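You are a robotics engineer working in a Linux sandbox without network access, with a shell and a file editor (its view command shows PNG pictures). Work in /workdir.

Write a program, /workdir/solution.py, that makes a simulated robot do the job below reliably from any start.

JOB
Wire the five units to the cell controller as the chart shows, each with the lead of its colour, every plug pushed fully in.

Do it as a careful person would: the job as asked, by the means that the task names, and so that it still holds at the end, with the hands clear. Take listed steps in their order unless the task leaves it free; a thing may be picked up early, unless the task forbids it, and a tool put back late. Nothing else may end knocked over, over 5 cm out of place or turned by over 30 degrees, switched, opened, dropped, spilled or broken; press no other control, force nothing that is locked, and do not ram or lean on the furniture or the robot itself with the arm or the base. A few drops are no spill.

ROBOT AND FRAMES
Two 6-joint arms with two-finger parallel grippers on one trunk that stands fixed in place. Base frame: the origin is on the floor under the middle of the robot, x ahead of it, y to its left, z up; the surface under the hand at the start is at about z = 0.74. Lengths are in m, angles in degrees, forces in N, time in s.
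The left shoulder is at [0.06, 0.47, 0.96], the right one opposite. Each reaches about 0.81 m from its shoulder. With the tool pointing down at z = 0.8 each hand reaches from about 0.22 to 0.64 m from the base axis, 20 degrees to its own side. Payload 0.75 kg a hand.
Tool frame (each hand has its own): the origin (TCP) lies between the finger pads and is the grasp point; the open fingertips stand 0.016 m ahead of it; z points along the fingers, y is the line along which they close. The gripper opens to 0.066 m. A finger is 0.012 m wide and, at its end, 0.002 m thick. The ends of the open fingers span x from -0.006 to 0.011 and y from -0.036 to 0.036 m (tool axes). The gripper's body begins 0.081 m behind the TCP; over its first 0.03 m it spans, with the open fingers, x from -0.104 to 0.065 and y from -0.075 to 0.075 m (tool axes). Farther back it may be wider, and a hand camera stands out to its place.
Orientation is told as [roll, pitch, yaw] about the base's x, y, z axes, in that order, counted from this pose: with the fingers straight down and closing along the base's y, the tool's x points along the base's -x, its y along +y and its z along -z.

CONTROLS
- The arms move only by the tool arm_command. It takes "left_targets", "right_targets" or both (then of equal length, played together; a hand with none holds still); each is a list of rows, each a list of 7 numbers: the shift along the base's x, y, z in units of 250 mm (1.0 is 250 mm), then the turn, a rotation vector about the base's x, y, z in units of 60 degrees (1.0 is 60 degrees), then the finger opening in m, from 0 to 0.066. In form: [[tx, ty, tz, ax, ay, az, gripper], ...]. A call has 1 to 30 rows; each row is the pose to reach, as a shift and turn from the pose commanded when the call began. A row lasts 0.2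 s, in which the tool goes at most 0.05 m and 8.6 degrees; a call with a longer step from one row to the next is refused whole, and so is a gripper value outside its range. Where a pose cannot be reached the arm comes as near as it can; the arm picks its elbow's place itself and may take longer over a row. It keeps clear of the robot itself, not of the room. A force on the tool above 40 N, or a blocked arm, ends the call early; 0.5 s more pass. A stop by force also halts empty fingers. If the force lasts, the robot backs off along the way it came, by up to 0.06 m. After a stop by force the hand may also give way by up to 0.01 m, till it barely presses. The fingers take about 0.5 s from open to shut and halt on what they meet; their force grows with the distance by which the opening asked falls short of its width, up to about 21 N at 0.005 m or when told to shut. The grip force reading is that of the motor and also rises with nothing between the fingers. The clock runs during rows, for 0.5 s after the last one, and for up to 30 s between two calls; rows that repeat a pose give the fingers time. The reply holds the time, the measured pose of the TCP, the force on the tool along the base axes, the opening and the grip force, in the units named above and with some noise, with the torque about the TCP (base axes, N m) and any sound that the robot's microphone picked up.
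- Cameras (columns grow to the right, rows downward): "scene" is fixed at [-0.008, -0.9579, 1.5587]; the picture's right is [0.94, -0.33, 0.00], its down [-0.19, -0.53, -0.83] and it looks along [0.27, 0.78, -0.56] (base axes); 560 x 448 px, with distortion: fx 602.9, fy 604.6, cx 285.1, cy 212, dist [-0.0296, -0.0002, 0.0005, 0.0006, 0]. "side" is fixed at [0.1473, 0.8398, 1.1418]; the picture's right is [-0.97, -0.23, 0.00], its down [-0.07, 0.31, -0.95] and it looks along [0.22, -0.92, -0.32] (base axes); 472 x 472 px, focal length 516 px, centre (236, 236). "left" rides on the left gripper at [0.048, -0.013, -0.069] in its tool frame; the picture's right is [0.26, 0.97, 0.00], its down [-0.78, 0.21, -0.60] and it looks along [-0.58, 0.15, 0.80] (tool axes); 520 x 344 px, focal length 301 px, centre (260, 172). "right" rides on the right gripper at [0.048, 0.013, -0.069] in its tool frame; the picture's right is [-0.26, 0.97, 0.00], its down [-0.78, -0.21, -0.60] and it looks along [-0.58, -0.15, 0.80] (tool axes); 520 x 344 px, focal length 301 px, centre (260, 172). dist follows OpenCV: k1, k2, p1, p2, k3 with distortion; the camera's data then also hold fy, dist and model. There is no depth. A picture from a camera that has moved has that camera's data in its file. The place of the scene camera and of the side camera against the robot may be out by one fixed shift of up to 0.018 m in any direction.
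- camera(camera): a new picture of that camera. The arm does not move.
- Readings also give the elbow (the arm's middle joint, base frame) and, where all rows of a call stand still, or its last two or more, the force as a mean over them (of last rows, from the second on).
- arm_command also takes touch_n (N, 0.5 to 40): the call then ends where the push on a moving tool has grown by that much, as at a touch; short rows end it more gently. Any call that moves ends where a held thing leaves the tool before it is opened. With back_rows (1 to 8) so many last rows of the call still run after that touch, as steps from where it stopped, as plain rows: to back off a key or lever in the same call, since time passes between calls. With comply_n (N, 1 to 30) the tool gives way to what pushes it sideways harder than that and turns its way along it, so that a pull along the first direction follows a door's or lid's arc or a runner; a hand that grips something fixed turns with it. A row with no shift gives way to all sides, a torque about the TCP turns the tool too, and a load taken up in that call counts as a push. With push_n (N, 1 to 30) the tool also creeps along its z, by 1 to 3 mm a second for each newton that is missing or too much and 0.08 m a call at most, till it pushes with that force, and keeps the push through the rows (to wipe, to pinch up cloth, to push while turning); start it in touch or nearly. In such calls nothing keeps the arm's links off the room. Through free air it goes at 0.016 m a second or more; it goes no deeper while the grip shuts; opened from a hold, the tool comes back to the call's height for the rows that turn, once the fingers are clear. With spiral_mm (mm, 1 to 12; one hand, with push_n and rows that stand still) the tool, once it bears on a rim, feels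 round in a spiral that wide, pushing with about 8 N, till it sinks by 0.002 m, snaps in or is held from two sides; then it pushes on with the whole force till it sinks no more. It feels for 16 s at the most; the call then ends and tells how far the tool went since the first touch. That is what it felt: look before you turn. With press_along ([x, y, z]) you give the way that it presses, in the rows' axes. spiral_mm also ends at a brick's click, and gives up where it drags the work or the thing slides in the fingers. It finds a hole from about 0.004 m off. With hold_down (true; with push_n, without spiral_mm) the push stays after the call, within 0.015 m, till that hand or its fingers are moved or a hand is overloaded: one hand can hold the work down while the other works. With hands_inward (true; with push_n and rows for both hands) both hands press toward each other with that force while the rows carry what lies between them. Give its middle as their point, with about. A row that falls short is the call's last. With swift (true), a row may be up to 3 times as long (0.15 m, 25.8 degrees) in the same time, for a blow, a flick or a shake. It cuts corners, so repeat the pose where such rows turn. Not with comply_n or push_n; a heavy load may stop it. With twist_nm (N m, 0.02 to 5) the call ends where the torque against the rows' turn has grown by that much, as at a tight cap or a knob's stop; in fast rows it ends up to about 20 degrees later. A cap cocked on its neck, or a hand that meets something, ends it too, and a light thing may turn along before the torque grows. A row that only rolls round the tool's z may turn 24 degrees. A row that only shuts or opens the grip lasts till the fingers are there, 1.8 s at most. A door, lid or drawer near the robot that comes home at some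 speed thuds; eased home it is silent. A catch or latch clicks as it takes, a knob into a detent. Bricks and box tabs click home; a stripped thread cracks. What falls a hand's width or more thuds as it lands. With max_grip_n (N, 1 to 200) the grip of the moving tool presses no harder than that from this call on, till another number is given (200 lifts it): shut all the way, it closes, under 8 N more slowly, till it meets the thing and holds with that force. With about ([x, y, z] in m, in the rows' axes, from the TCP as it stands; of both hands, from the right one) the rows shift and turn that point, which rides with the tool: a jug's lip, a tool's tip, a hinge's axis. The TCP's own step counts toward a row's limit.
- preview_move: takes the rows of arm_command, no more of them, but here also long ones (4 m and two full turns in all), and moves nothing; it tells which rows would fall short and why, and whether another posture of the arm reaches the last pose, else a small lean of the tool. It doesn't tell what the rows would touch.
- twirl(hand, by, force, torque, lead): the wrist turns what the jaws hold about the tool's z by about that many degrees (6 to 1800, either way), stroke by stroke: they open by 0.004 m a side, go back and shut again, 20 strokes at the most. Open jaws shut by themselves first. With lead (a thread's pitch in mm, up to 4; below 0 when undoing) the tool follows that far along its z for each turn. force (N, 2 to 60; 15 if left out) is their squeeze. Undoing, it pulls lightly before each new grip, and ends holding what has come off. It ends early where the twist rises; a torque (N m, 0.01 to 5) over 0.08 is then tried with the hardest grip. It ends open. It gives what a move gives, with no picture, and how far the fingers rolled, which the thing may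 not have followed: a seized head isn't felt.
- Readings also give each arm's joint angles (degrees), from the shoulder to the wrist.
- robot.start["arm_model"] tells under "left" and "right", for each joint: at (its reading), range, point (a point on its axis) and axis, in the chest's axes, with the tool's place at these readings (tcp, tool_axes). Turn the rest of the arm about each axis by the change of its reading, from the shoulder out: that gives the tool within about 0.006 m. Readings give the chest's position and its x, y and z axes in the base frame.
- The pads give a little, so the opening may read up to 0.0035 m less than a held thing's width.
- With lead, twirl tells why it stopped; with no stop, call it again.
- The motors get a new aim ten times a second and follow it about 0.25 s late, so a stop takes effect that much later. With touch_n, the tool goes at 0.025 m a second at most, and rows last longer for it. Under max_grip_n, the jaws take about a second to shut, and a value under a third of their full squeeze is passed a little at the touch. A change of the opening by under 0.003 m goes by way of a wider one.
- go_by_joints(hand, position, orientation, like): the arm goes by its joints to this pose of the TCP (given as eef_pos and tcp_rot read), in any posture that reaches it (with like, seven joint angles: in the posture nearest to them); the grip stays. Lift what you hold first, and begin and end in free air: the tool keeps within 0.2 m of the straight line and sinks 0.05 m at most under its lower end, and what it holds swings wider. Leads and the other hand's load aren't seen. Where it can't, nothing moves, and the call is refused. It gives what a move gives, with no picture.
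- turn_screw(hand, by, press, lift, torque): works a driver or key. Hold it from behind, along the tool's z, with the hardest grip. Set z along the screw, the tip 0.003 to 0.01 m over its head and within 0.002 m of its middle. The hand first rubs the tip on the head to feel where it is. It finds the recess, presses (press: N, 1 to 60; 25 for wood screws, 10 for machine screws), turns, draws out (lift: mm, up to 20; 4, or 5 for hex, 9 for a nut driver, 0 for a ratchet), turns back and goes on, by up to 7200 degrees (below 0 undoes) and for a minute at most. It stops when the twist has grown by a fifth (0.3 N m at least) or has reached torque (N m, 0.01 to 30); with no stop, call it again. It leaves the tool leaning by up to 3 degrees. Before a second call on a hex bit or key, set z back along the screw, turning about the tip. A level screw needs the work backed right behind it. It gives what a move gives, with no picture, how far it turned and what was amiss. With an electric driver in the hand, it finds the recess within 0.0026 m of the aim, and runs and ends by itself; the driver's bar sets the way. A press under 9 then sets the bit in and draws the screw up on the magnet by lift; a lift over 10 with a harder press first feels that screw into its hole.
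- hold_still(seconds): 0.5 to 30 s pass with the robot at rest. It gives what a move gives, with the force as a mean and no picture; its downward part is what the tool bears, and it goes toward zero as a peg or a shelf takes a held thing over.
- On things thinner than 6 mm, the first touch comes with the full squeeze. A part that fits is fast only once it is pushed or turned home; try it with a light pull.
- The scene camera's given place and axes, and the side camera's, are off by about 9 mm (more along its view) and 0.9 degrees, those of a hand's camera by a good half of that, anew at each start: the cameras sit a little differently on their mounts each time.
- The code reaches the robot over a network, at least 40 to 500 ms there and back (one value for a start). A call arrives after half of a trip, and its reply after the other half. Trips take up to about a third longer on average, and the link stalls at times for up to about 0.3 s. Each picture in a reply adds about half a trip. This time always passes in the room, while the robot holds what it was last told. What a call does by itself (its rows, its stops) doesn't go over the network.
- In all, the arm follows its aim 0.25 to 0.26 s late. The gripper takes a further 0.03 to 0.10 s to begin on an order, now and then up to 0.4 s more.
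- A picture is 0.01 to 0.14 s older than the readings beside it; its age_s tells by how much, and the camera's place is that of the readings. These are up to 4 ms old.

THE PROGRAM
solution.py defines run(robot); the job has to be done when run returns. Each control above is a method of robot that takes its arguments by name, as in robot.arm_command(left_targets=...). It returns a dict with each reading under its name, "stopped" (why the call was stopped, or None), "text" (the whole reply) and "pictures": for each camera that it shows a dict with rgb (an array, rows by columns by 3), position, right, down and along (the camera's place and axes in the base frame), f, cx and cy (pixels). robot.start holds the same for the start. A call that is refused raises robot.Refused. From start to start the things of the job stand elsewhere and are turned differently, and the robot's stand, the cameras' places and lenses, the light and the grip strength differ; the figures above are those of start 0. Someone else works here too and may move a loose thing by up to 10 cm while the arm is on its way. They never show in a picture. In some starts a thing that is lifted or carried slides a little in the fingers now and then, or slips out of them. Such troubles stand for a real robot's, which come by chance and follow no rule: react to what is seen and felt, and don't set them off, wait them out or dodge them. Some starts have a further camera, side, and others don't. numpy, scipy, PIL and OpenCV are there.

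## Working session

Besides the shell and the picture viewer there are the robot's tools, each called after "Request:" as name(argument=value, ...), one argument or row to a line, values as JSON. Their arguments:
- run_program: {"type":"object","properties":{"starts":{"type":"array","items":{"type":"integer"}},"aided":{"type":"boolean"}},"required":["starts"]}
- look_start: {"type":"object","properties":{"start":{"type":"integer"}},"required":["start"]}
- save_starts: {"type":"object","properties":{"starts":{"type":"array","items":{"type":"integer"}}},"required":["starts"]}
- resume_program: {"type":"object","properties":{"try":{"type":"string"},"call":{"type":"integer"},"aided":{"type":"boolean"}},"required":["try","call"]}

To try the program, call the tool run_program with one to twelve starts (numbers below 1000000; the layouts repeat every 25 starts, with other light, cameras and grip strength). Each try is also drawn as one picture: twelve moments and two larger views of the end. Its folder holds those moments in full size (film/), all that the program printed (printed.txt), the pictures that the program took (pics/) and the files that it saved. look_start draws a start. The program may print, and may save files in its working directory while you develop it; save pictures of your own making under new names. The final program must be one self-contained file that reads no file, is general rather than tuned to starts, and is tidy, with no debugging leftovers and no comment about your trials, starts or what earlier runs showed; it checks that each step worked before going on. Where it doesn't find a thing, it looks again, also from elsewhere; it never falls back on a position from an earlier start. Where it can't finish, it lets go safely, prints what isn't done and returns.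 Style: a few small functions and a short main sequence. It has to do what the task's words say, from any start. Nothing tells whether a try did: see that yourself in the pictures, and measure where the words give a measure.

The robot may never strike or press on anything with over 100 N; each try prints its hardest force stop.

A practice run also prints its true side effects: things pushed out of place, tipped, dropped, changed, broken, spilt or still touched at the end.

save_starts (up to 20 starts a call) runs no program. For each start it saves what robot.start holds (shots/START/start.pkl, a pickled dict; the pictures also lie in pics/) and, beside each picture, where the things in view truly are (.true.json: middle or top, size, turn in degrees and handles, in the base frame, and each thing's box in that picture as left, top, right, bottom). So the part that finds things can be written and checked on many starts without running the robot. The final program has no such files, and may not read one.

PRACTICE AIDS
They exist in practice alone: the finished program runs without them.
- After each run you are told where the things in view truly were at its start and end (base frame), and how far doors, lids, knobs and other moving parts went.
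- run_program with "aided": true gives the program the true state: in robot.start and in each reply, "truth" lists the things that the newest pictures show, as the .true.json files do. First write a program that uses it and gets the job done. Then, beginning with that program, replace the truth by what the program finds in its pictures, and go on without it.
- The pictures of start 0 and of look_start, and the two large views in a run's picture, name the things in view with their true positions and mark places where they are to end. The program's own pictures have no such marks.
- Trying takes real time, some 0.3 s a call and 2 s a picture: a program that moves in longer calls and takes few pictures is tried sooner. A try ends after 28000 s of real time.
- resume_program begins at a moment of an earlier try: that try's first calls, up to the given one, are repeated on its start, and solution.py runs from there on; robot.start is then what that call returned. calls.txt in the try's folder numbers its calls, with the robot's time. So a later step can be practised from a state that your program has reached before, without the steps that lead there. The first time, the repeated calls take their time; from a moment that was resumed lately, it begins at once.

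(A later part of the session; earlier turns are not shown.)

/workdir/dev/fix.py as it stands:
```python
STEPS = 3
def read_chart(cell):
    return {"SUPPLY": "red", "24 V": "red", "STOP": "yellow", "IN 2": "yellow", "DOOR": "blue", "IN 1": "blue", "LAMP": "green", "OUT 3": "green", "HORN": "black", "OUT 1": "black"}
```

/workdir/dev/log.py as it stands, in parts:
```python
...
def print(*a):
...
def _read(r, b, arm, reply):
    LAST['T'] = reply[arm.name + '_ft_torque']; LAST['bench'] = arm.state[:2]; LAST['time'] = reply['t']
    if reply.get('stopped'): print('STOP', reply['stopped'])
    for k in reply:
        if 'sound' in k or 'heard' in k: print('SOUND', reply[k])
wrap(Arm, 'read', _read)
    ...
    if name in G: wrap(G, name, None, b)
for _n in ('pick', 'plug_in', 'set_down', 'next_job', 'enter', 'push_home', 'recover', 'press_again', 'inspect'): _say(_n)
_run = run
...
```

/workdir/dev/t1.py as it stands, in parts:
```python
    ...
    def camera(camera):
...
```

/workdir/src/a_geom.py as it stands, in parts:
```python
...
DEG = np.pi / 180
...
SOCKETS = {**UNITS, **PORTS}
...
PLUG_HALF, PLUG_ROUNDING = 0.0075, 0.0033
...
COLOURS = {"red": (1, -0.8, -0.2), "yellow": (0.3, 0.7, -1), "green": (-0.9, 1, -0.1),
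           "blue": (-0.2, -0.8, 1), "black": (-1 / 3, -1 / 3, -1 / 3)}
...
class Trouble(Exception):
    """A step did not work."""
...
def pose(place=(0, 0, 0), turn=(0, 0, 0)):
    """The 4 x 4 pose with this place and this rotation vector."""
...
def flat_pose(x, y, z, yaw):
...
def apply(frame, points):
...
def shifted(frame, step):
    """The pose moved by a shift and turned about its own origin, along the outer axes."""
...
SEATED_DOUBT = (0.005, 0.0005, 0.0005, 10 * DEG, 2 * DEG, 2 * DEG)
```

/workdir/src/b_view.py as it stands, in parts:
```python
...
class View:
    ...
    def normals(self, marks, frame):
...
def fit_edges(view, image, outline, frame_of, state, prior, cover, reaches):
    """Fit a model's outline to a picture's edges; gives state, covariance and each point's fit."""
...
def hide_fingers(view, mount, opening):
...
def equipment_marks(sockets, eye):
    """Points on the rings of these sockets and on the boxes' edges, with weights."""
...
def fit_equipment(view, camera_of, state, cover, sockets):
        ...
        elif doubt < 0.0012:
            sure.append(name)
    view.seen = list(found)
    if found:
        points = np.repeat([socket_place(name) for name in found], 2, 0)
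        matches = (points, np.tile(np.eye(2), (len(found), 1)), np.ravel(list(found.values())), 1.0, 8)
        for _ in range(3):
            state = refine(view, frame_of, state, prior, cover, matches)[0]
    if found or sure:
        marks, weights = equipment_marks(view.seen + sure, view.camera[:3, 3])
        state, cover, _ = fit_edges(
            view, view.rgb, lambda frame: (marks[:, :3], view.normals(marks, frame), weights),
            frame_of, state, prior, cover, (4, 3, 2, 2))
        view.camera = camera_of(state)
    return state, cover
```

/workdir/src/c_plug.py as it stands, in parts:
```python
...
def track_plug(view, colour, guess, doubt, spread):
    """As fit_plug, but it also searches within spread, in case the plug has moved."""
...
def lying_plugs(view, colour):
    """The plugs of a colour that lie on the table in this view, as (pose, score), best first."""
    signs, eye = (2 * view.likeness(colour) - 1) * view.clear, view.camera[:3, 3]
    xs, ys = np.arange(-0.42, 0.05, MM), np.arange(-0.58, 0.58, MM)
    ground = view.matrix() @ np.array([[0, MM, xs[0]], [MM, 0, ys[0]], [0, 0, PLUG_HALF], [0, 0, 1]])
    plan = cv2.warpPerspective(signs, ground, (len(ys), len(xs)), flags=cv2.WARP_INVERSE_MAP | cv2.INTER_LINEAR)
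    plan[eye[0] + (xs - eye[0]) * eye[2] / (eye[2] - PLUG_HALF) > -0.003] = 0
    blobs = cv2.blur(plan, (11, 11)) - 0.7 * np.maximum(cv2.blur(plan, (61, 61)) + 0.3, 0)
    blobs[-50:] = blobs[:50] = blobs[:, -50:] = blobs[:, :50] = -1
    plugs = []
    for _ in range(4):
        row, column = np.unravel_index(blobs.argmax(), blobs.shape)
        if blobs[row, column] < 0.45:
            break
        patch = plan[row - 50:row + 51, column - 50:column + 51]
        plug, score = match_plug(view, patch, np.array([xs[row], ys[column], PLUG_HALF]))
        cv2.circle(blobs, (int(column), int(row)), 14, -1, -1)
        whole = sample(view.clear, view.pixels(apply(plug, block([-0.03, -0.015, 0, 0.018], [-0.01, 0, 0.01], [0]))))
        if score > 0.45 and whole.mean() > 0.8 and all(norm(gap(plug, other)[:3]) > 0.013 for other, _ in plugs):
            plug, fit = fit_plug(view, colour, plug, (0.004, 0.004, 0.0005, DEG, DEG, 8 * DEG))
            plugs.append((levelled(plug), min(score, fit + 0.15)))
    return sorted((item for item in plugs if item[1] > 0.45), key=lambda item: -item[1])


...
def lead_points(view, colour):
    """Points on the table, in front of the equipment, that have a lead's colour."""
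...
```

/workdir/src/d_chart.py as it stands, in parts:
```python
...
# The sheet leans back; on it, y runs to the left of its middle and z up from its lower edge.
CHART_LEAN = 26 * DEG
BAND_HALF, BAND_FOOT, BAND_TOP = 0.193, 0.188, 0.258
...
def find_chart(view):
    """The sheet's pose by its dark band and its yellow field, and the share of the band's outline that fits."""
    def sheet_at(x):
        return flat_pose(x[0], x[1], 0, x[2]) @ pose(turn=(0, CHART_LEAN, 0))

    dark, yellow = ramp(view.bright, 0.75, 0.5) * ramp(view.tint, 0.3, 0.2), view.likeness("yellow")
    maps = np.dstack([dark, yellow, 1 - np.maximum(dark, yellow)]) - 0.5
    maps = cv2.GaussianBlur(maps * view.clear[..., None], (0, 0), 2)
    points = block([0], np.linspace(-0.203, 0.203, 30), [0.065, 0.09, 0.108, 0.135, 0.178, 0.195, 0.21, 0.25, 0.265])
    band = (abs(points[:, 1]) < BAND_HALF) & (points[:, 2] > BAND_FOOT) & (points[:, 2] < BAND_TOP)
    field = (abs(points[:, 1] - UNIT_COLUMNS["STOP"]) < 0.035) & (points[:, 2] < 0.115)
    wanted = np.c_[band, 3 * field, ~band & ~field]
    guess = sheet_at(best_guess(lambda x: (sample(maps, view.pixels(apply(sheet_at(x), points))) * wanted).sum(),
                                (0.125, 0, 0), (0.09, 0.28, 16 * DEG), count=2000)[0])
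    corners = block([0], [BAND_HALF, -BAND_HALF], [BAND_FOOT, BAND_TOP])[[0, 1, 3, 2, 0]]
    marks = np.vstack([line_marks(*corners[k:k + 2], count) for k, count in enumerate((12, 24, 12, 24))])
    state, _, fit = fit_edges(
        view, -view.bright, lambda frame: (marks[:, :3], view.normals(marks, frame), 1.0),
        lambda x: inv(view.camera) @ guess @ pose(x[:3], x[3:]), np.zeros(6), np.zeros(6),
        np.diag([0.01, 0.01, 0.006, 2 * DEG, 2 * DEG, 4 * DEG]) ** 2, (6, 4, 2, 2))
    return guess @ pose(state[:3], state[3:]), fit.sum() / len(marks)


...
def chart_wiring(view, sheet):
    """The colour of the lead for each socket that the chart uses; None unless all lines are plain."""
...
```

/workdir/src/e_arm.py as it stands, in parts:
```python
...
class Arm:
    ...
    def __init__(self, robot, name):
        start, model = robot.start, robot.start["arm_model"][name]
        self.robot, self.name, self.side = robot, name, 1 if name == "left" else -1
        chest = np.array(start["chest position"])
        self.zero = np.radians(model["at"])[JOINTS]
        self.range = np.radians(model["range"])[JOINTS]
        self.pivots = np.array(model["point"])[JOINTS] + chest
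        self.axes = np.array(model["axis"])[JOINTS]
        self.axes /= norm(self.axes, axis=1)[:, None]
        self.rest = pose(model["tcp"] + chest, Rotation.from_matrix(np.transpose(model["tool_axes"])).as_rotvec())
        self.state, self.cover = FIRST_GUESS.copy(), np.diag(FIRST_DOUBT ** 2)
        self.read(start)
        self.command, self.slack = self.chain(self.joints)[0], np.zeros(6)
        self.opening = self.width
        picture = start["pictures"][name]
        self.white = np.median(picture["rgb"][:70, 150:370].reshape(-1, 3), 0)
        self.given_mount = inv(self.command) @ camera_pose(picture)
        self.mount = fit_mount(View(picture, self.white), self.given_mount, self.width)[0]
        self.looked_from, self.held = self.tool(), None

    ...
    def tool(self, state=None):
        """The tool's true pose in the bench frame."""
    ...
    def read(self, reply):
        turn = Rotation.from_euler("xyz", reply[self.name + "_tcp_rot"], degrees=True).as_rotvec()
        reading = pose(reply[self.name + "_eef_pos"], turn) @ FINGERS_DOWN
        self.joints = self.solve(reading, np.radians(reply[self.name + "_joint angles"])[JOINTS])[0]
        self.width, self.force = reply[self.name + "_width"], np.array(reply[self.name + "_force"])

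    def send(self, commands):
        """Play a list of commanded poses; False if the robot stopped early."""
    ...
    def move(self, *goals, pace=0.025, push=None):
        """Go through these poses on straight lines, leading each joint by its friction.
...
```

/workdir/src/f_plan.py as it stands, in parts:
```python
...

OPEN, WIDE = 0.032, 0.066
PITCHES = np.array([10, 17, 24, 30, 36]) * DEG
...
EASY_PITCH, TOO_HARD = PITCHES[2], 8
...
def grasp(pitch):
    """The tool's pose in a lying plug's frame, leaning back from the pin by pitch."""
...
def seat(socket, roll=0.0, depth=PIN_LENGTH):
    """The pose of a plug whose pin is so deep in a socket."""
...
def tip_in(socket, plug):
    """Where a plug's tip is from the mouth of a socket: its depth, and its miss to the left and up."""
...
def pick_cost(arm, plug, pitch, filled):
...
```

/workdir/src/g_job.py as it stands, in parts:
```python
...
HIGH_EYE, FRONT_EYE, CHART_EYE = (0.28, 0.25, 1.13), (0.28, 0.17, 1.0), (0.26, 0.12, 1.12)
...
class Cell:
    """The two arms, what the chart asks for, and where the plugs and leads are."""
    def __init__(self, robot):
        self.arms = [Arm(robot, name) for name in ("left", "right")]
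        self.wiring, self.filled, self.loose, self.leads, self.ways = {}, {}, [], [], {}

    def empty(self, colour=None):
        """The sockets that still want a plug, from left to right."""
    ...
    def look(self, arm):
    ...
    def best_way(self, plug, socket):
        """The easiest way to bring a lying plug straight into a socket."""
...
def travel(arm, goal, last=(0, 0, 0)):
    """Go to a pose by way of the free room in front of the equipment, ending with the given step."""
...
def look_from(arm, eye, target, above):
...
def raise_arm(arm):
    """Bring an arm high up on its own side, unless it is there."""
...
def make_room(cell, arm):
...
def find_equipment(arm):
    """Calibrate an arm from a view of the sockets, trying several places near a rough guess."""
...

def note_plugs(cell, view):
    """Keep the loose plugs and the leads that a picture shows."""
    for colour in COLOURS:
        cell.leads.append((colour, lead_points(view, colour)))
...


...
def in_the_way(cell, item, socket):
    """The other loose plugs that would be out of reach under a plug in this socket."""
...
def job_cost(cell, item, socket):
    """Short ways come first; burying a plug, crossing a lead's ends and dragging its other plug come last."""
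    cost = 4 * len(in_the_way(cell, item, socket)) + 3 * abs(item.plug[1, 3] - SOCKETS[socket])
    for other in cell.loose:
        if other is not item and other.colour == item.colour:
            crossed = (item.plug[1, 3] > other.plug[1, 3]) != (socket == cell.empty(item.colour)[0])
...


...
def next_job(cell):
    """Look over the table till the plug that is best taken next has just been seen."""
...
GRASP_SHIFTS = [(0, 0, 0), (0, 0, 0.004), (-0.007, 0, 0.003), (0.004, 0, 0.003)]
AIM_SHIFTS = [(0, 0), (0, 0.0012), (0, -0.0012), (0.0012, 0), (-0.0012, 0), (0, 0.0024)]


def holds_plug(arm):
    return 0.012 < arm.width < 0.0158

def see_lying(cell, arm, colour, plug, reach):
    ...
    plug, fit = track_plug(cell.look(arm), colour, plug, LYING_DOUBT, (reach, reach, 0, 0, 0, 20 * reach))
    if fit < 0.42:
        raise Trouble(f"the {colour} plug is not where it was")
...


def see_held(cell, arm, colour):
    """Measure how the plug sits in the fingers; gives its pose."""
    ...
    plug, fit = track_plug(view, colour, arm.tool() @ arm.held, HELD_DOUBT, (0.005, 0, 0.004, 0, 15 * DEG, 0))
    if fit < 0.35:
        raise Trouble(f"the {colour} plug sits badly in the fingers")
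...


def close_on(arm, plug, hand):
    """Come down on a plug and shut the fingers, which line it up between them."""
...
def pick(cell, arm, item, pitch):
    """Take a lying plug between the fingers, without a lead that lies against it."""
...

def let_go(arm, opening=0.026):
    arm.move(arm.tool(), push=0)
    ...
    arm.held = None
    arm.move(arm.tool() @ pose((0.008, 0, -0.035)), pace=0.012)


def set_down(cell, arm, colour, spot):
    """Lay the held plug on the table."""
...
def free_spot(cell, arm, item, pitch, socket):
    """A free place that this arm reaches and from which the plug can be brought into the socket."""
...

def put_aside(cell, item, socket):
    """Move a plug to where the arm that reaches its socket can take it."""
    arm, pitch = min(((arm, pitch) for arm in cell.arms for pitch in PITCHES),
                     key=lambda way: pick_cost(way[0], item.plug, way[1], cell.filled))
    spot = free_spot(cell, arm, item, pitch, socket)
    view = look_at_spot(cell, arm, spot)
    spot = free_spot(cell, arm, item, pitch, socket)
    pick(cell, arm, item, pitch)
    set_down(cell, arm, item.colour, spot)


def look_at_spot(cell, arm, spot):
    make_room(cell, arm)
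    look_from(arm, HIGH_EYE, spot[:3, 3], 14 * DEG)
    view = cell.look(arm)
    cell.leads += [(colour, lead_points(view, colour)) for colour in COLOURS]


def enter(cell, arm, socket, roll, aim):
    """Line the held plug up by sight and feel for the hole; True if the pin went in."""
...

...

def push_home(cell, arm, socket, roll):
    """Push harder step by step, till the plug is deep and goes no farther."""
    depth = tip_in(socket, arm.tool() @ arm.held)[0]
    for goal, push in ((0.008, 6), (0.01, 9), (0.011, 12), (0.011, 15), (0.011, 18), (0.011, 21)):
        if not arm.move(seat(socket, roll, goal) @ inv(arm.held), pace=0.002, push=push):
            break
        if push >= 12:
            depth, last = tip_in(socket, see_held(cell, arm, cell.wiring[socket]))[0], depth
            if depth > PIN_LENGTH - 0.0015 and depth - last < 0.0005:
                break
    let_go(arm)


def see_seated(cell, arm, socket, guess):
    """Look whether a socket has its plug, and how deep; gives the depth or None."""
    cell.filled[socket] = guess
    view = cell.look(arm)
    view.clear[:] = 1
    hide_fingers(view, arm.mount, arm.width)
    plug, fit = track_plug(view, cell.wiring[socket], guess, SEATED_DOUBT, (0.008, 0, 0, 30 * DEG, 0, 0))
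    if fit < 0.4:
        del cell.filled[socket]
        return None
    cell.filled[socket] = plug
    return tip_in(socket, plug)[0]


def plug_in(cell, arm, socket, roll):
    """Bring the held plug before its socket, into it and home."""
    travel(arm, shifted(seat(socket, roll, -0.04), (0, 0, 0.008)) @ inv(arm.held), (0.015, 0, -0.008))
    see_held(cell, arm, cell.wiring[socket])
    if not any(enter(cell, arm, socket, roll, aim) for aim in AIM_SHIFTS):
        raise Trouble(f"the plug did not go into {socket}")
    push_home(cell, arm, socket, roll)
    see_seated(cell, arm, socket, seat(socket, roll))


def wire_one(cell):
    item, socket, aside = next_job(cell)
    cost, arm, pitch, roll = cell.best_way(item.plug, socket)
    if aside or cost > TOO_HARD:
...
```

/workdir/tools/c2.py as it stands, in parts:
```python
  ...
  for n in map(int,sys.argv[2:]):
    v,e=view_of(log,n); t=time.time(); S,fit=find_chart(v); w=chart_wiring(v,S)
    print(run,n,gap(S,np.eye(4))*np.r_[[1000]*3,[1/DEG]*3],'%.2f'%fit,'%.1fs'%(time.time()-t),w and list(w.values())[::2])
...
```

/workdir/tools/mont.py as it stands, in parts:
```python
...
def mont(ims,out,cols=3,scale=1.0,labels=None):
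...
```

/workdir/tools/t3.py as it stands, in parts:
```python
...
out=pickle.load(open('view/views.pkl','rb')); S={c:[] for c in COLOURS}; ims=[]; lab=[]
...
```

```bash
cd /workdir && python - <<'E'
import re
def sub(f,*pairs):
    s=open(f).read()
    for a,b in pairs:
        assert a in s,(f,a)
        s=s.replace(a,b)
    open(f,'w').write(s)
sub('src/d_chart.py',("CHART_LEAN = 26","CHART_LEAN = 25"),
 ('''    """The sheet's pose by its dark band and its yellow field, and the share of the band's outline that fits."""''','''    """The sheet's pose, by its dark band and its yellow field."""'''),
 ("    state, _, fit = fit_edges(\n        view, -view.bright","    state = fit_edges(\n        view, -view.bright"),
 ("(6, 4, 2, 2))\n    return guess @ pose(state[:3], state[3:]), fit.sum() / len(marks)","(6, 4, 2, 2))[0]\n    return guess @ pose(state[:3], state[3:])"))
sub('tools/c2.py',("S,fit=find_chart(v)","S,fit=find_chart(v),0"))
sub('src/c_plug.py',("min(score, fit + 0.15)","min(score, fit - 0.08)"))
sub('src/b_view.py',('''    if found or sure:
        marks, weights = equipment_marks(view.seen + sure, view.camera[:3, 3])
        state, cover, _ = fit_edges(
            view, view.rgb, lambda frame: (marks[:, :3], view.normals(marks, frame), weights),
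            frame_of, state, prior, cover, (4, 3, 2, 2))
        view.camera = camera_of(state)
''','''    marks, weights = equipment_marks(view.seen + sure, view.camera[:3, 3])
    state, cover, _ = fit_edges(
        view, view.rgb, lambda frame: (marks[:, :3], view.normals(marks, frame), weights),
        frame_of, state, prior, cover, (4, 3, 2, 2))
    view.camera = camera_of(state)
'''))
sub('src/e_arm.py',('''        self.read(start)
''','''        self.snapped = False
        self.read(start)
'''),('''np.array(reply[self.name + "_force"])
''','''np.array(reply[self.name + "_force"])
        self.snapped |= "snap" in reply["text"]
'''))
s=open('src/g_job.py').read()
s=s.replace('''        self.wiring, self.filled, self.loose, self.leads, self.ways = {}, {}, [], [], {}
''','''        self.wiring, self.filled, self.loose, self.leads = {}, {}, [], []
        self.ways, self.used, self.unsure = {}, {}, []
        self.failures = dict.fromkeys(COLOURS, 0)
''')
s=s.replace('''def note_plugs(''','''def read_chart(cell):
    """Look at the chart, with either hand and turning to its middle, till all its lines are plain."""
    target = (0.2, -cell.arms[0].state[1], 0.13)
    for arm in cell.arms[::-1] * 3:
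        make_room(cell, arm)
        look_from(arm, CHART_EYE, target, 17 * DEG)
        view = arm.view()
        sheet = find_chart(view)
        wiring = chart_wiring(view, sheet)
        if wiring:
            return wiring
        target = apply(sheet, (0, 0, 0.145))
    raise Trouble("the chart could not be read")


def note_plugs(''')
s=s.replace("    cost = 4 * len(in_the_way(cell, item, socket)) + 3 * abs(item.plug[1, 3] - SOCKETS[socket])\n",
"    cost = 4 * len(in_the_way(cell, item, socket)) + 3 * abs(item.plug[1, 3] - SOCKETS[socket])\n    cost += 0.5 * cell.failures[item.colour]\n")
s=s.replace("if fit < 0.42:","if fit < 0.52:").replace("if fit < 0.35:","if fit < 0.45:")
a=s.index("def put_aside("); b=s.index("def enter(")
s=s[:a]+'''def put_aside(cell, item, socket):
    """Move a plug to a free place, where the arm that reaches its socket can take it."""
    ways = [(pick_cost(arm, item.plug, pitch, cell.filled), arm, pitch) for arm in cell.arms for pitch in PITCHES]
    cost, arm, pitch = min(ways, key=lambda way: way[0])
    if cost == np.inf:
        raise Trouble(f"the {item.colour} plug is out of reach")
    make_room(cell, arm)
    look_from(arm, HIGH_EYE, free_spot(cell, arm, item, pitch, socket)[:3, 3], 14 * DEG)
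    view = cell.look(arm)
    cell.leads += [(colour, lead_points(view, colour)) for colour in COLOURS]
    spot = free_spot(cell, arm, item, pitch, socket)
    pick(cell, arm, item, pitch)
    set_down(cell, arm, item.colour, spot)


'''+s[b:]
a=s.index("def push_home(")
s=s[:a]+'''def push_home(cell, arm, socket, roll):
    """Push harder step by step till the plug snaps home, then one step more, and let go."""
    for goal, push in PUSHES:
        last = arm.snapped
        if not arm.move(seat(socket, roll, goal) @ inv(arm.held), pace=0.002, push=push) or last:
            break
        if push >= 12:
            see_held(cell, arm, cell.wiring[socket])
    let_go(arm)


def see_seated(cell, arm, socket, roll):
    """Look from close by whether a socket has its plug; True if that still stands out."""
    cell.filled[socket] = seat(socket, roll)
    view = cell.look(arm)
    view.clear[:] = 1
    hide_fingers(view, arm.mount, arm.width)
    plug, fit = track_plug(view, cell.wiring[socket], cell.filled.pop(socket), SEATED_DOUBT, (0.008, 0, 0, 30 * DEG, 0, 0))
    if fit > 0.55:
        cell.filled[socket] = plug
    return socket in cell.filled and tip_in(socket, plug)[0] < FULLY_IN


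def plug_in(cell, arm, socket, pitch, roll):
    """Bring the held plug before its socket, into it and home."""
    travel(arm, shifted(seat(socket, roll, -0.04), (0, 0, 0.008)) @ inv(arm.held), (0.015, 0, -0.008))
    see_held(cell, arm, cell.wiring[socket])
    cell.used[socket], cell.unsure, arm.snapped = (arm, pitch, roll), [socket], False
    if not any(enter(cell, arm, socket, roll, aim) for aim in AIM_SHIFTS):
        raise Trouble(f"the plug did not go into {socket}")
    push_home(cell, arm, socket, roll)
    if not see_seated(cell, arm, socket, roll):
        cell.unsure = []


def make_sure(cell, socket):
    """Look at a socket again, and push its plug in once more if it stands out."""
    arm, pitch, roll = cell.used[socket]
    make_room(cell, arm)
    arm.opening, arm.snapped = NARROW, False
    travel(arm, seat(socket, roll) @ grasp(pitch) @ CLEAR_OF_PLUG, (0.008, 0, -0.012))
    if see_seated(cell, arm, socket, roll):
        plug = seat(socket, roll, tip_in(socket, cell.filled[socket])[0])
        close_on(arm, plug, plug @ grasp(pitch))
        push_home(cell, arm, socket, roll)
        if see_seated(cell, arm, socket, roll) and not arm.snapped:
            raise Trouble(f"the plug in {socket} stands out")
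    cell.unsure.remove(socket)


def wire_one(cell):
    """Take one loose plug into its socket, or a step toward that."""
    item, socket, aside = next_job(cell)
    cost, arm, pitch, roll = cell.best_way(item.plug, socket)
    cell.failures[item.colour] += 1
    if aside or cost > TOO_HARD:
        put_aside(cell, item, socket)
    else:
        pick(cell, arm, item, pitch)
        plug_in(cell, arm, socket, pitch, roll)
    cell.failures[item.colour] -= 1


def recover(cell):
    """Lay down what a hand still holds, and open it."""
    for arm in cell.arms:
        if arm.held is not None and arm.width > 0.008:
            arm.move(shifted(arm.tool(), (-0.02, 0, 0)), pace=0.006)
            spot = flat_pose(-0.15, arm.tool()[1, 3], PLUG_HALF, 0)
            arm.move(*[shifted(spot, (0, 0, height)) @ inv(arm.held) for height in (0.04, 0.002)], pace=0.01)
        if arm.held is not None:
            let_go(arm, OPEN)


def wire_all(cell):
    """Plug one socket after the other, then check them all."""
    for _ in range(MOST_STEPS):
        try:
            if cell.unsure:
                make_sure(cell, cell.unsure[0])
            elif cell.empty():
                wire_one(cell)
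                if not cell.empty():
                    cell.unsure = sorted(cell.filled, key=lambda name: -SOCKETS[name])
            else:
                return
        except Trouble as trouble:
            print(trouble)
            recover(cell)
            cell.unsure = cell.unsure[1:] + cell.unsure[:1]
        cell.leads = []
        for item in cell.loose:
            item.fresh = False
    raise Trouble("not plugged or not checked: " + ", ".join(cell.empty() + cell.unsure))


def run(robot):
    cell = Cell(robot)
    try:
        for arm in cell.arms:
            make_room(cell, arm)
            find_equipment(arm)
        cell.wiring = read_chart(cell)
        wire_all(cell)
    except Trouble as trouble:
        print("Not done:", trouble)
    for arm in cell.arms:
        raise_arm(arm)
'''
s=s.replace('''(0, 0.0024)]
''','''(0, 0.0024)]
PUSHES = [(0.008, 6), (0.010, 9), (0.0115, 12), (0.012, 15), (0.012, 18), (0.012, 20)]
CLEAR_OF_PLUG = pose((0.008, 0, -0.035))
FULLY_IN, MOST_STEPS = 0.0092, 45
''').replace("def let_go(arm, opening=0.026):","def let_go(arm, opening=NARROW):").replace("arm.tool() @ pose((0.008, 0, -0.035))","arm.tool() @ CLEAR_OF_PLUG")
open('src/g_job.py','w').write(s)
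sub('src/f_plan.py',("OPEN, WIDE = 0.032, 0.066","NARROW, OPEN, WIDE = 0.026, 0.032, 0.066"))
sub('dev/log.py',("print('SOUND', reply[k])","print(' SOUND', k, reply[k]) if reply[k] == 'snap' else print('SOUND', reply[k])"),("'press_again', 'inspect'","'make_sure', 'put_aside', 'read_chart'"))
E
tools/build.sh dev/log.py; cat tools/t3.py
```

```text
1260 solution.py
exec(open('tools/lib.py').read())
out=pickle.load(open('view/views.pkl','rb')); S={c:[] for c in COLOURS}; ims=[]; lab=[]
for (s,h),(d,x) in out.items():
    v=View.__new__(View); v.__dict__=d; t=time.time()
    tr=[q for q in json.load(open(f'shots/{s}/pics/000_{h}.true.json'))['things'] if 'plug' in q['name']]
    im=show(v); txt=''
    for c in COLOURS:
        T=[q for q in tr if q['name'].startswith(c)]; hit=set()
        for p,sc in lying_plugs(v,c):
            drawplug(im,v,p); b=flat_pose(*x[:4])@p
            q=min(T,key=lambda q:norm(b[:2,3]-q['centre'][:2])) if T else None
            dy=(yaw_of(b)/DEG-q['yaw']-90+180)%360-180 if q else 0
            if q and norm(b[:2,3]-q['centre'][:2])<.03 and abs(dy)<20: S[c].append(sc); hit.add(id(q))
            else: txt+=' FALSE %s %.2f dy %d'%(c,sc,dy)
        for q in T:
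            if id(q) not in hit and 'box' in q:
                l,tp,r,b=q['box']
                if l>2 and tp>2 and r<517 and v.clear[tp:b,l:r].min()>.9: txt+=' MISS '+c; cv2.rectangle(im,(l,tp),(r,b),(255,0,255))
    if txt: print(s,h[0],len(v.seen),txt); ims.append(im); lab.append(f'{s}{h}')
for c in S: print(c,len(S[c]),np.percentile(S[c],[0,10,50,100]).round(2).tolist())
if ims: mont(ims[:12],'view/a.png',3,1,lab)
```

Request:
run_program(
  starts=[0,5,16,20],
  aided=true,
)

```text
start 0: the program ran to its end; ended at 962 s after 542 calls; force stops 6, the hardest at 47 N; side effects: none; picture: runs/014_start0/film.png
truly, at the start (base frame, m): blue lead middle [0.335, 0.336, 0.743]; blue plug middle [0.468, 0.364, 0.747], turned -93.0 degrees; blue plug middle [0.464, 0.294, 0.747], turned -93.0 degrees; red lead middle [0.285, 0.129, 0.743]; red plug middle [0.397, 0.206, 0.747], turned -70.0 degrees; red plug middle [0.421, 0.14, 0.747], turned -70.0 degrees; black lead middle [0.319, 0.011, 0.743]; black plug middle [0.446, 0.06, 0.747], turned -83.0 degrees; black plug middle [0.454, -0.009, 0.747], turned -88.0 degrees; yellow lead middle [0.334, -0.071, 0.743]; yellow plug middle [0.47, -0.067, 0.747], turned -102.0 degrees; yellow plug middle [0.454, -0.135, 0.747], turned -103.0 degrees; green lead middle [0.319, -0.281, 0.743]; green plug middle [0.441, -0.22, 0.747], turned -79.0 degrees; green plug middle [0.455, -0.289, 0.747], turned -79.0 degrees; wiring chart middle [0.722, -0.021, 0.873], turned -94.0 degrees
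truly, at the end (base frame, m): blue lead middle [0.328, 0.074, 0.755]; blue plug middle [0.481, 0.105, 0.782], turned -89.0 degrees; blue plug middle [0.327, 0.002, 0.751], turned -123.0 degrees; red lead middle [0.37, 0.207, 0.759]; red plug middle [0.48, 0.349, 0.781], turned -87.0 degrees; red plug middle [0.48, 0.155, 0.781], turned -90.0 degrees; black lead middle [0.454, -0.125, 0.782]; black plug middle [0.48, -0.318, 0.782], turned -95.0 degrees; black plug middle [0.481, 0.005, 0.782], turned -90.0 degrees; yellow lead middle [0.426, 0.074, 0.782]; yellow plug middle [0.481, 0.245, 0.781], turned -141.0 degrees; yellow plug middle [0.48, 0.054, 0.782], turned -87.0 degrees; green lead middle [0.352, -0.18, 0.755]; green plug middle [0.479, -0.095, 0.781], turned -90.0 degrees; green plug middle [0.48, -0.245, 0.781], turned -90.0 degrees
[220] STOP stopped in row 3 (left hand): the force on the tool passed its limit at 40 N (the readings are from after the stop); the commanded pose is now the measured one
[224] the plug in IN 1 stands out
[292] the blue plug is not where it was
[342] STOP stopped in row 3 (right hand): the force on the tool passed its limit at 40 N (the readings are from after the stop); the commanded pose is now the measured one
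[343] STOP stopped in row 2 (right hand): the force on the tool passed its limit at 47 N (the readings are from after the stop); the commanded pose is now the measured one
[358] STOP stopped in row 3 (right hand): the force on the tool passed its limit at 40 N (the readings are from after the stop); the commanded pose is now the measured one
[362] the plug in OUT 3 stands out
[370] STOP stopped in row 3 (right hand): the force on the tool passed its limit at 40 N (the readings are from after the stop); the commanded pose is now the measured one
[374] the plug in OUT 3 stands out
[388] STOP stopped in row 3 (right hand): the force on the tool passed its limit at 40 N (the readings are from after the stop); the commanded pose is now the measured one
[445] the blue plug is not where it was
[449] the blue plug is not where it was
[453] the blue plug is not where it was
[457] the blue plug is not where it was
[461] the blue plug is not where it was
[465] the blue plug is not where it was
[469] the blue plug is not where it was
[473] the blue plug is not where it was
[477] the blue plug is not where it was
[481] the blue plug is not where it was
[485] the blue plug is not where it was
[489] the blue plug is not where it was
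[493] the blue plug is not where it was
[497] the blue plug is not where it was
[501] the blue plug is not where it was
[505] the blue plug is not where it was
[509] the blue plug is not where it was
[513] the blue plug is not where it was
[517] the blue plug is not where it was
[521] the blue plug is not where it was
[525] the blue plug is not where it was
[529] the blue plug is not where it was
[533] the blue plug is not where it was
[537] the blue plug is not where it was
[541] the blue plug is not where it was
[541] Not done: not plugged or not checked: DOOR
real s 1649 cpu 160

start 5: the program ran to its end; ended at 1641 s after 876 calls; force stops 1, the hardest at 40 N; side effects: none; picture: runs/014_start5/film.png
truly, at the start (base frame, m): blue lead middle [0.316, 0.312, 0.743]; blue plug middle [0.447, 0.276, 0.747], turned -120.0 degrees; blue plug middle [0.412, 0.216, 0.747], turned -120.0 degrees; red lead middle [0.334, 0.035, 0.744]; red plug middle [0.467, 0.07, 0.747], turned -92.0 degrees; red plug middle [0.465, 0.0, 0.747], turned -93.0 degrees; black lead middle [0.344, -0.042, 0.743]; black plug middle [0.475, -0.081, 0.747], turned -120.0 degrees; black plug middle [0.438, -0.141, 0.747], turned -121.0 degrees; yellow lead middle [0.369, -0.185, 0.743]; yellow plug middle [0.508, -0.169, 0.747], turned -94.0 degrees; yellow plug middle [0.491, -0.239, 0.747], turned -94.0 degrees; green lead middle [0.388, -0.306, 0.743]; green plug middle [0.523, -0.325, 0.747], turned -111.0 degrees; green plug middle [0.496, -0.39, 0.747], turned -113.0 degrees
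truly, at the end (base frame, m): blue lead middle [0.338, -0.012, 0.755]; blue plug middle [0.531, 0.005, 0.782], turned -90.0 degrees; blue plug middle [0.299, -0.092, 0.752], turned -93.0 degrees; red lead middle [0.36, -0.025, 0.757]; red plug middle [0.449, 0.101, 0.747], turned -35.0 degrees; red plug middle [0.47, 0.019, 0.751], turned -70.0 degrees; black lead middle [0.425, -0.256, 0.76]; black plug middle [0.531, -0.095, 0.782], turned -90.0 degrees; black plug middle [0.531, -0.42, 0.781], turned -89.0 degrees; yellow lead middle [0.346, -0.006, 0.752]; yellow plug middle [0.318, 0.035, 0.752], turned -94.0 degrees; yellow plug middle [0.53, -0.045, 0.781], turned -90.0 degrees; green lead middle [0.403, -0.264, 0.755]; green plug middle [0.531, -0.195, 0.781], turned -90.0 degrees; green plug middle [0.531, -0.345, 0.782], turned -90.0 degrees
[176] the plug in IN 1 stands out
[195] the plug in IN 1 stands out
[215] the plug in IN 1 stands out
[235] the plug in IN 1 stands out
[254] the plug in IN 1 stands out
[280] the yellow plug is not where it was
[379] the yellow plug is not where it was
[396] the yellow plug is not where it was
[421] SOUND pop
[424] STOP stopped in row 6 (left hand): the arm was blocked; the commanded pose is now the measured one
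[425] SOUND pop
[427] STOP stopped in row 5 (left hand): the force on the tool passed its limit at 40 N (the readings are from after the stop) (hand on the robot's body); the commanded pose is now the measured one
[432] the blue plug is not where it was
[450] the blue plug is not where it was
[468] the blue plug is not where it was
[486] the yellow plug is not where it was
[505] the blue plug is not where it was
[523] the yellow plug is not where it was
[542] the blue plug is not where it was
[560] the yellow plug is not where it was
[579] the blue plug is not where it was
[597] the yellow plug is not where it was
[616] the blue plug is not where it was
[634] the yellow plug is not where it was
[653] the blue plug is not where it was
[671] the yellow plug is not where it was
[690] the blue plug is not where it was
[708] the yellow plug is not where it was
[727] the blue plug is not where it was
[745] the yellow plug is not where it was
[764] the blue plug is not where it was
[782] the yellow plug is not where it was
[801] the blue plug is not where it was
[819] the yellow plug is not where it was
[838] the blue plug is not where it was
[856] the yellow plug is not where it was
[875] the blue plug is not where it was
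[875] Not done: not plugged or not checked: STOP, DOOR
real s 2351 cpu 287

start 16: the program ran to its end; ended at 898 s after 528 calls; force stops 0; side effects: none; picture: runs/014_start16/film.png
truly, at the start (base frame, m): blue lead middle [0.284, 0.276, 0.743]; blue plug middle [0.419, 0.299, 0.747], turned -95.0 degrees; blue plug middle [0.412, 0.229, 0.747], turned -95.0 degrees; red lead middle [0.344, 0.149, 0.743]; red plug middle [0.481, 0.169, 0.747], turned -96.0 degrees; red plug middle [0.469, 0.1, 0.747], turned -100.0 degrees; black lead middle [0.312, 0.043, 0.744]; black plug middle [0.449, 0.026, 0.747], turned -108.0 degrees; black plug middle [0.42, -0.037, 0.747], turned -115.0 degrees; yellow lead middle [0.351, -0.12, 0.743]; yellow plug middle [0.487, -0.112, 0.747], turned -101.0 degrees; yellow plug middle [0.473, -0.18, 0.747], turned -101.0 degrees; green lead middle [0.317, -0.258, 0.743]; green plug middle [0.451, -0.231, 0.747], turned -94.0 degrees; green plug middle [0.446, -0.301, 0.747], turned -94.0 degrees
truly, at the end (base frame, m): blue lead middle [0.461, -0.058, 0.771]; blue plug middle [0.531, 0.055, 0.782], turned -90.0 degrees; blue plug middle [0.531, -0.22, 0.782], turned 86.0 degrees; red lead middle [0.456, 0.128, 0.765]; red plug middle [0.53, 0.299, 0.782], turned -87.0 degrees; red plug middle [0.53, 0.104, 0.782], turned -88.0 degrees; black lead middle [0.427, -0.218, 0.757]; black plug middle [0.53, -0.046, 0.782], turned -89.0 degrees; black plug middle [0.53, -0.37, 0.781], turned -90.0 degrees; yellow lead middle [0.452, 0.043, 0.774]; yellow plug middle [0.53, 0.195, 0.781], turned 90.0 degrees; yellow plug middle [0.53, 0.006, 0.781], turned 88.0 degrees; green lead middle [0.448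, -0.149, 0.766]; green plug middle [0.53, -0.145, 0.782], turned -90.0 degrees; green plug middle [0.53, -0.294, 0.781], turned -92.0 degrees
[299] SOUND pop, pop
[417] the yellow plug is not where it was
real s 1742 cpu 153

start 20: the program ran to its end; ended at 1038 s after 634 calls; force stops 14, the hardest at 40 N; side effects: none; picture: runs/014_start20/film.png
truly, at the start (base frame, m): blue lead middle [0.362, 0.303, 0.743]; blue plug middle [0.499, 0.296, 0.747], turned -107.0 degrees; blue plug middle [0.476, 0.231, 0.747], turned -112.0 degrees; red lead middle [0.392, 0.189, 0.744]; red plug middle [0.522, 0.157, 0.747], turned -117.0 degrees; red plug middle [0.492, 0.094, 0.747], turned -116.0 degrees; black lead middle [0.325, 0.014, 0.743]; black plug middle [0.46, -0.009, 0.747], turned -115.0 degrees; black plug middle [0.43, -0.073, 0.747], turned -115.0 degrees; yellow lead middle [0.374, -0.133, 0.744]; yellow plug middle [0.51, -0.134, 0.747], turned -106.0 degrees; yellow plug middle [0.491, -0.201, 0.747], turned -105.0 degrees; green lead middle [0.364, -0.215, 0.743]; green plug middle [0.493, -0.257, 0.747], turned -123.0 degrees; green plug middle [0.455, -0.316, 0.747], turned -123.0 degrees; wiring chart middle [0.76, -0.11, 0.873], turned -96.0 degrees
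truly, at the end (base frame, m): blue lead middle [0.461, -0.058, 0.77]; blue plug middle [0.53, 0.055, 0.781], turned -90.0 degrees; blue plug middle [0.531, -0.22, 0.782], turned -91.0 degrees; red lead middle [0.454, 0.13, 0.766]; red plug middle [0.53, 0.299, 0.782], turned -87.0 degrees; red plug middle [0.531, 0.105, 0.781], turned -90.0 degrees; black lead middle [0.446, -0.175, 0.765]; black plug middle [0.531, -0.045, 0.782], turned -92.0 degrees; black plug middle [0.531, -0.369, 0.782], turned -92.0 degrees; yellow lead middle [0.452, 0.037, 0.773]; yellow plug middle [0.53, 0.195, 0.781], turned -162.0 degrees; yellow plug middle [0.531, 0.005, 0.782], turned -91.0 degrees; green lead middle [0.403, -0.22, 0.754]; green plug middle [0.531, -0.145, 0.782], turned -90.0 degrees; green plug middle [0.53, -0.295, 0.781], turned -90.0 degrees
 the force on the tool passed its limit at 40 N (the readings are from after the stop); the commanded pose is now the measured one
[474] the plug in IN 2 stands out
[511] STOP stopped in row 3 (right hand): the force on the tool passed its limit at 40 N (the readings are from after the stop); the commanded pose is now the measured one
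[515] the plug in IN 2 stands out
[525] STOP stopped in row 2 (right hand): the force on the tool passed its limit at 40 N (the readings are from after the stop); the commanded pose is now the measured one
[529] the plug in IN 2 stands out
[536] STOP stopped in row 3 (right hand): the force on the tool passed its limit at 40 N (the readings are from after the stop); the commanded pose is now the measured one
[540] the plug in IN 2 stands out
[549] STOP stopped in row 4 (right hand): the force on the tool passed its limit at 40 N (the readings are from after the stop); the commanded pose is now the measured one
[553] the plug in IN 2 stands out
[560] STOP stopped in row 3 (right hand): the force on the tool passed its limit at 40 N (the readings are from after the stop); the commanded pose is now the measured one
[564] the plug in IN 2 stands out
[571] STOP stopped in row 3 (right hand): the force on the tool passed its limit at 40 N (the readings are from after the stop); the commanded pose is now the measured one
[575] the plug in IN 2 stands out
[582] STOP stopped in row 3 (right hand): the force on the tool passed its limit at 40 N (the readings are from after the stop); the commanded pose is now the measured one
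[586] the plug in IN 2 stands out
[594] STOP stopped in row 3 (right hand): the force on the tool passed its limit at 40 N (the readings are from after the stop); the commanded pose is now the measured one
[598] the plug in IN 2 stands out
[606] STOP stopped in row 3 (right hand): the force on the tool passed its limit at 40 N (the readings are from after the stop); the commanded pose is now the measured one
[610] the plug in IN 2 stands out
[617] STOP stopped in row 3 (right hand): the force on the tool passed its limit at 40 N (the readings are from after the stop); the commanded pose is now the measured one
[621] the plug in IN 2 stands out
[629] STOP stopped in row 3 (right hand): the force on the tool passed its limit at 40 N (the readings are from after the stop); the commanded pose is now the measured one
[633] the plug in IN 2 stands out
[633] Not done: not plugged or not checked: IN 2
real s 1729 cpu 160
```

```bash
cd /workdir && ls runs/014_start0/film | tail -5 && python - <<'E'
import cv2,sys; sys.path.insert(0,'tools')
from mont import mont
ims=[]
for s in (0,5,16,20):
    im=cv2.imread(f'runs/014_start{s}/film.png'); ims.append(im[600:,:])
mont(ims,'view/a.png',1,1,[0,5,16,20])
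E
```

```text
07_419s.png
08_581s.png
09_718s.png
10_843s.png
11_962s.png
```

View /workdir/view/a.png

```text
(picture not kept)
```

```bash
cd /workdir && for s in 0 5; do echo "--- $s"; grep -E "^== (pick|plug_in|set_down|make_sure)|^[a-zA-Z]" runs/014_start$s/log.txt | cut -c1-110 | head -48; done
```

```text
--- 0
== pick t=36 call 14 left ('red', [-74.0, 110.0, 18.0]) 24
== plug_in t=52 call 21 left 24 V 24 0
== pick t=82 call 41 right ('black', [-40.0, -38.0, 2.0]) 30
== plug_in t=98 call 48 right OUT 1 30 10
== pick t=135 call 71 right ('green', [-54.0, -250.0, 10.0]) 17
== set_down t=147 call 78 right green [-130.  -240.     7.5    0.     0.     0. ]
== pick t=162 call 87 right ('green', [-40.0, -320.0, 9.0]) 10
== plug_in t=175 call 94 right LAMP 10 0
== pick t=217 call 124 right ('black', [-48.0, 30.0, 7.0]) 36
== plug_in t=233 call 131 right HORN 36 -10
== pick t=261 call 150 right ('yellow', [-40.0, -165.0, -7.0]) 30
== plug_in t=276 call 157 right IN 2 30 20
== make_sure t=310 call 182 IN 2
== pick t=321 call 187 left ('blue', [-27.0, 335.0, -1.0]) 10
== plug_in t=335 call 194 left IN 1 10 0
== make_sure t=359 call 211 IN 1
STOP stopped in row 3 (left hand): the force on the tool passed its limit at 40 N (the readings are from after
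the plug in IN 1 stands out
== make_sure t=377 call 224 IN 1
== pick t=407 call 246 left ('red', [-98.0, 176.0, 18.0]) 17
== plug_in t=420 call 253 left SUPPLY 17 0
== pick t=455 call 274 left ('blue', [-31.0, 258.0, 35.0]) 30
== set_down t=470 call 281 left blue [-170.   -20.     7.5    0.     0.     0. ]
== pick t=485 call 290 right ('blue', [-167.0, -30.0, -30.0]) 24
the blue plug is not where it was
== pick t=504 call 296 right ('yellow', [-25.0, -97.0, -5.0]) 24
== set_down t=518 call 304 right yellow [-230.   -40.     7.5    0.     0.     0. ]
== pick t=532 call 313 right ('green', [-132.0, -239.0, 2.0]) 17
== plug_in t=549 call 321 right OUT 3 17 0
STOP stopped in row 3 (right hand): the force on the tool passed its limit at 40 N (the readings are from afte
STOP stopped in row 2 (right hand): the force on the tool passed its limit at 47 N (the readings are from afte
== make_sure t=583 call 346 OUT 3
STOP stopped in row 3 (right hand): the force on the tool passed its limit at 40 N (the readings are from afte
the plug in OUT 3 stands out
== make_sure t=606 call 362 OUT 3
STOP stopped in row 3 (right hand): the force on the tool passed its limit at 40 N (the readings are from afte
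the plug in OUT 3 stands out
== make_sure t=623 call 374 OUT 3
STOP stopped in row 3 (right hand): the force on the tool passed its limit at 40 N (the readings are from afte
== pick t=651 call 394 left ('yellow', [-223.0, -24.0, 97.0]) 10
== plug_in t=665 call 401 left STOP 10 0
== make_sure t=692 call 420 STOP
== pick t=724 call 443 right ('blue', [-169.0, -24.0, -35.0]) 24
the blue plug is not where it was
== pick t=734 call 447 right ('blue', [-169.0, -25.0, -36.0]) 24
the blue plug is not where it was
== pick t=743 call 451 right ('blue', [-169.0, -24.0, -37.0]) 24
the blue plug is not where it was
--- 5
== pick t=36 call 14 right ('black', [-70.0, -11.0, -30.0]) 24
== plug_in t=55 call 22 right OUT 1 24 0
== pick t=97 call 50 left ('red', [-80.0, 68.0, 0.0]) 30
== plug_in t=114 call 57 left 24 V 30 -10
== pick t=141 call 76 left ('red', [-78.0, 139.0, -4.0]) 24
== plug_in t=157 call 83 left SUPPLY 24 0
== pick t=189 call 105 right ('yellow', [-54.0, -169.0, -4.0]) 24
== plug_in t=205 call 112 right IN 2 24 10
== make_sure t=229 call 129 IN 2
== pick t=239 call 134 left ('blue', [-98.0, 346.0, -30.0]) 17
== plug_in t=254 call 141 left IN 1 17 -30
== make_sure t=277 call 157 IN 1
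the plug in IN 1 stands out
== make_sure t=304 call 176 IN 1
the plug in IN 1 stands out
== make_sure t=330 call 195 IN 1
the plug in IN 1 stands out
== make_sure t=356 call 215 IN 1
the plug in IN 1 stands out
== make_sure t=384 call 235 IN 1
the plug in IN 1 stands out
== make_sure t=409 call 254 IN 1
== pick t=427 call 261 right ('yellow', [-36.0, -98.0, -3.0]) 24
== set_down t=441 call 268 right yellow [-230.   100.     7.5    0.     0.     0. ]
== pick t=460 call 278 left ('yellow', [-228.0, 104.0, -12.0]) 24
the yellow plug is not where it was
== pick t=498 call 295 right ('green', [-23.0, -256.0, -21.0]) 24
== plug_in t=515 call 302 right OUT 3 24 0
== pick t=543 call 321 right ('green', [-50.0, -320.0, -25.0]) 17
== plug_in t=558 call 328 right LAMP 17 0
== pick t=591 call 350 right ('black', [-106.0, -72.0, -30.0]) 17
== plug_in t=606 call 357 right HORN 17 0
== pick t=636 call 377 left ('yellow', [-228.0, 104.0, -12.0]) 24
the yellow plug is not where it was
== pick t=669 call 394 left ('yellow', [-228.0, 104.0, -12.0]) 24
the yellow plug is not where it was
== pick t=712 call 413 left ('blue', [-130.0, 285.0, 9.0]) 24
== set_down t=726 call 420 left blue [-230.     0.     7.5    0.     0.     0. ]
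SOUND pop
STOP stopped in row 6 (left hand): the arm was blocked; the commanded pose is now the measured one
SOUND pop
STOP stopped in row 5 (left hand): the force on the tool passed its limit at 40 N (the readings are from after
== pick t=747 call 430 right ('blue', [-246.0, -20.0, -17.0]) 24
the blue plug is not where it was
== pick t=782 call 448 right ('blue', [-246.0, -20.0, -17.0]) 24
the blue plug is not where it was
== pick t=817 call 466 right ('blue', [-246.0, -20.0, -17.0]) 24
the blue plug is not where it was
```

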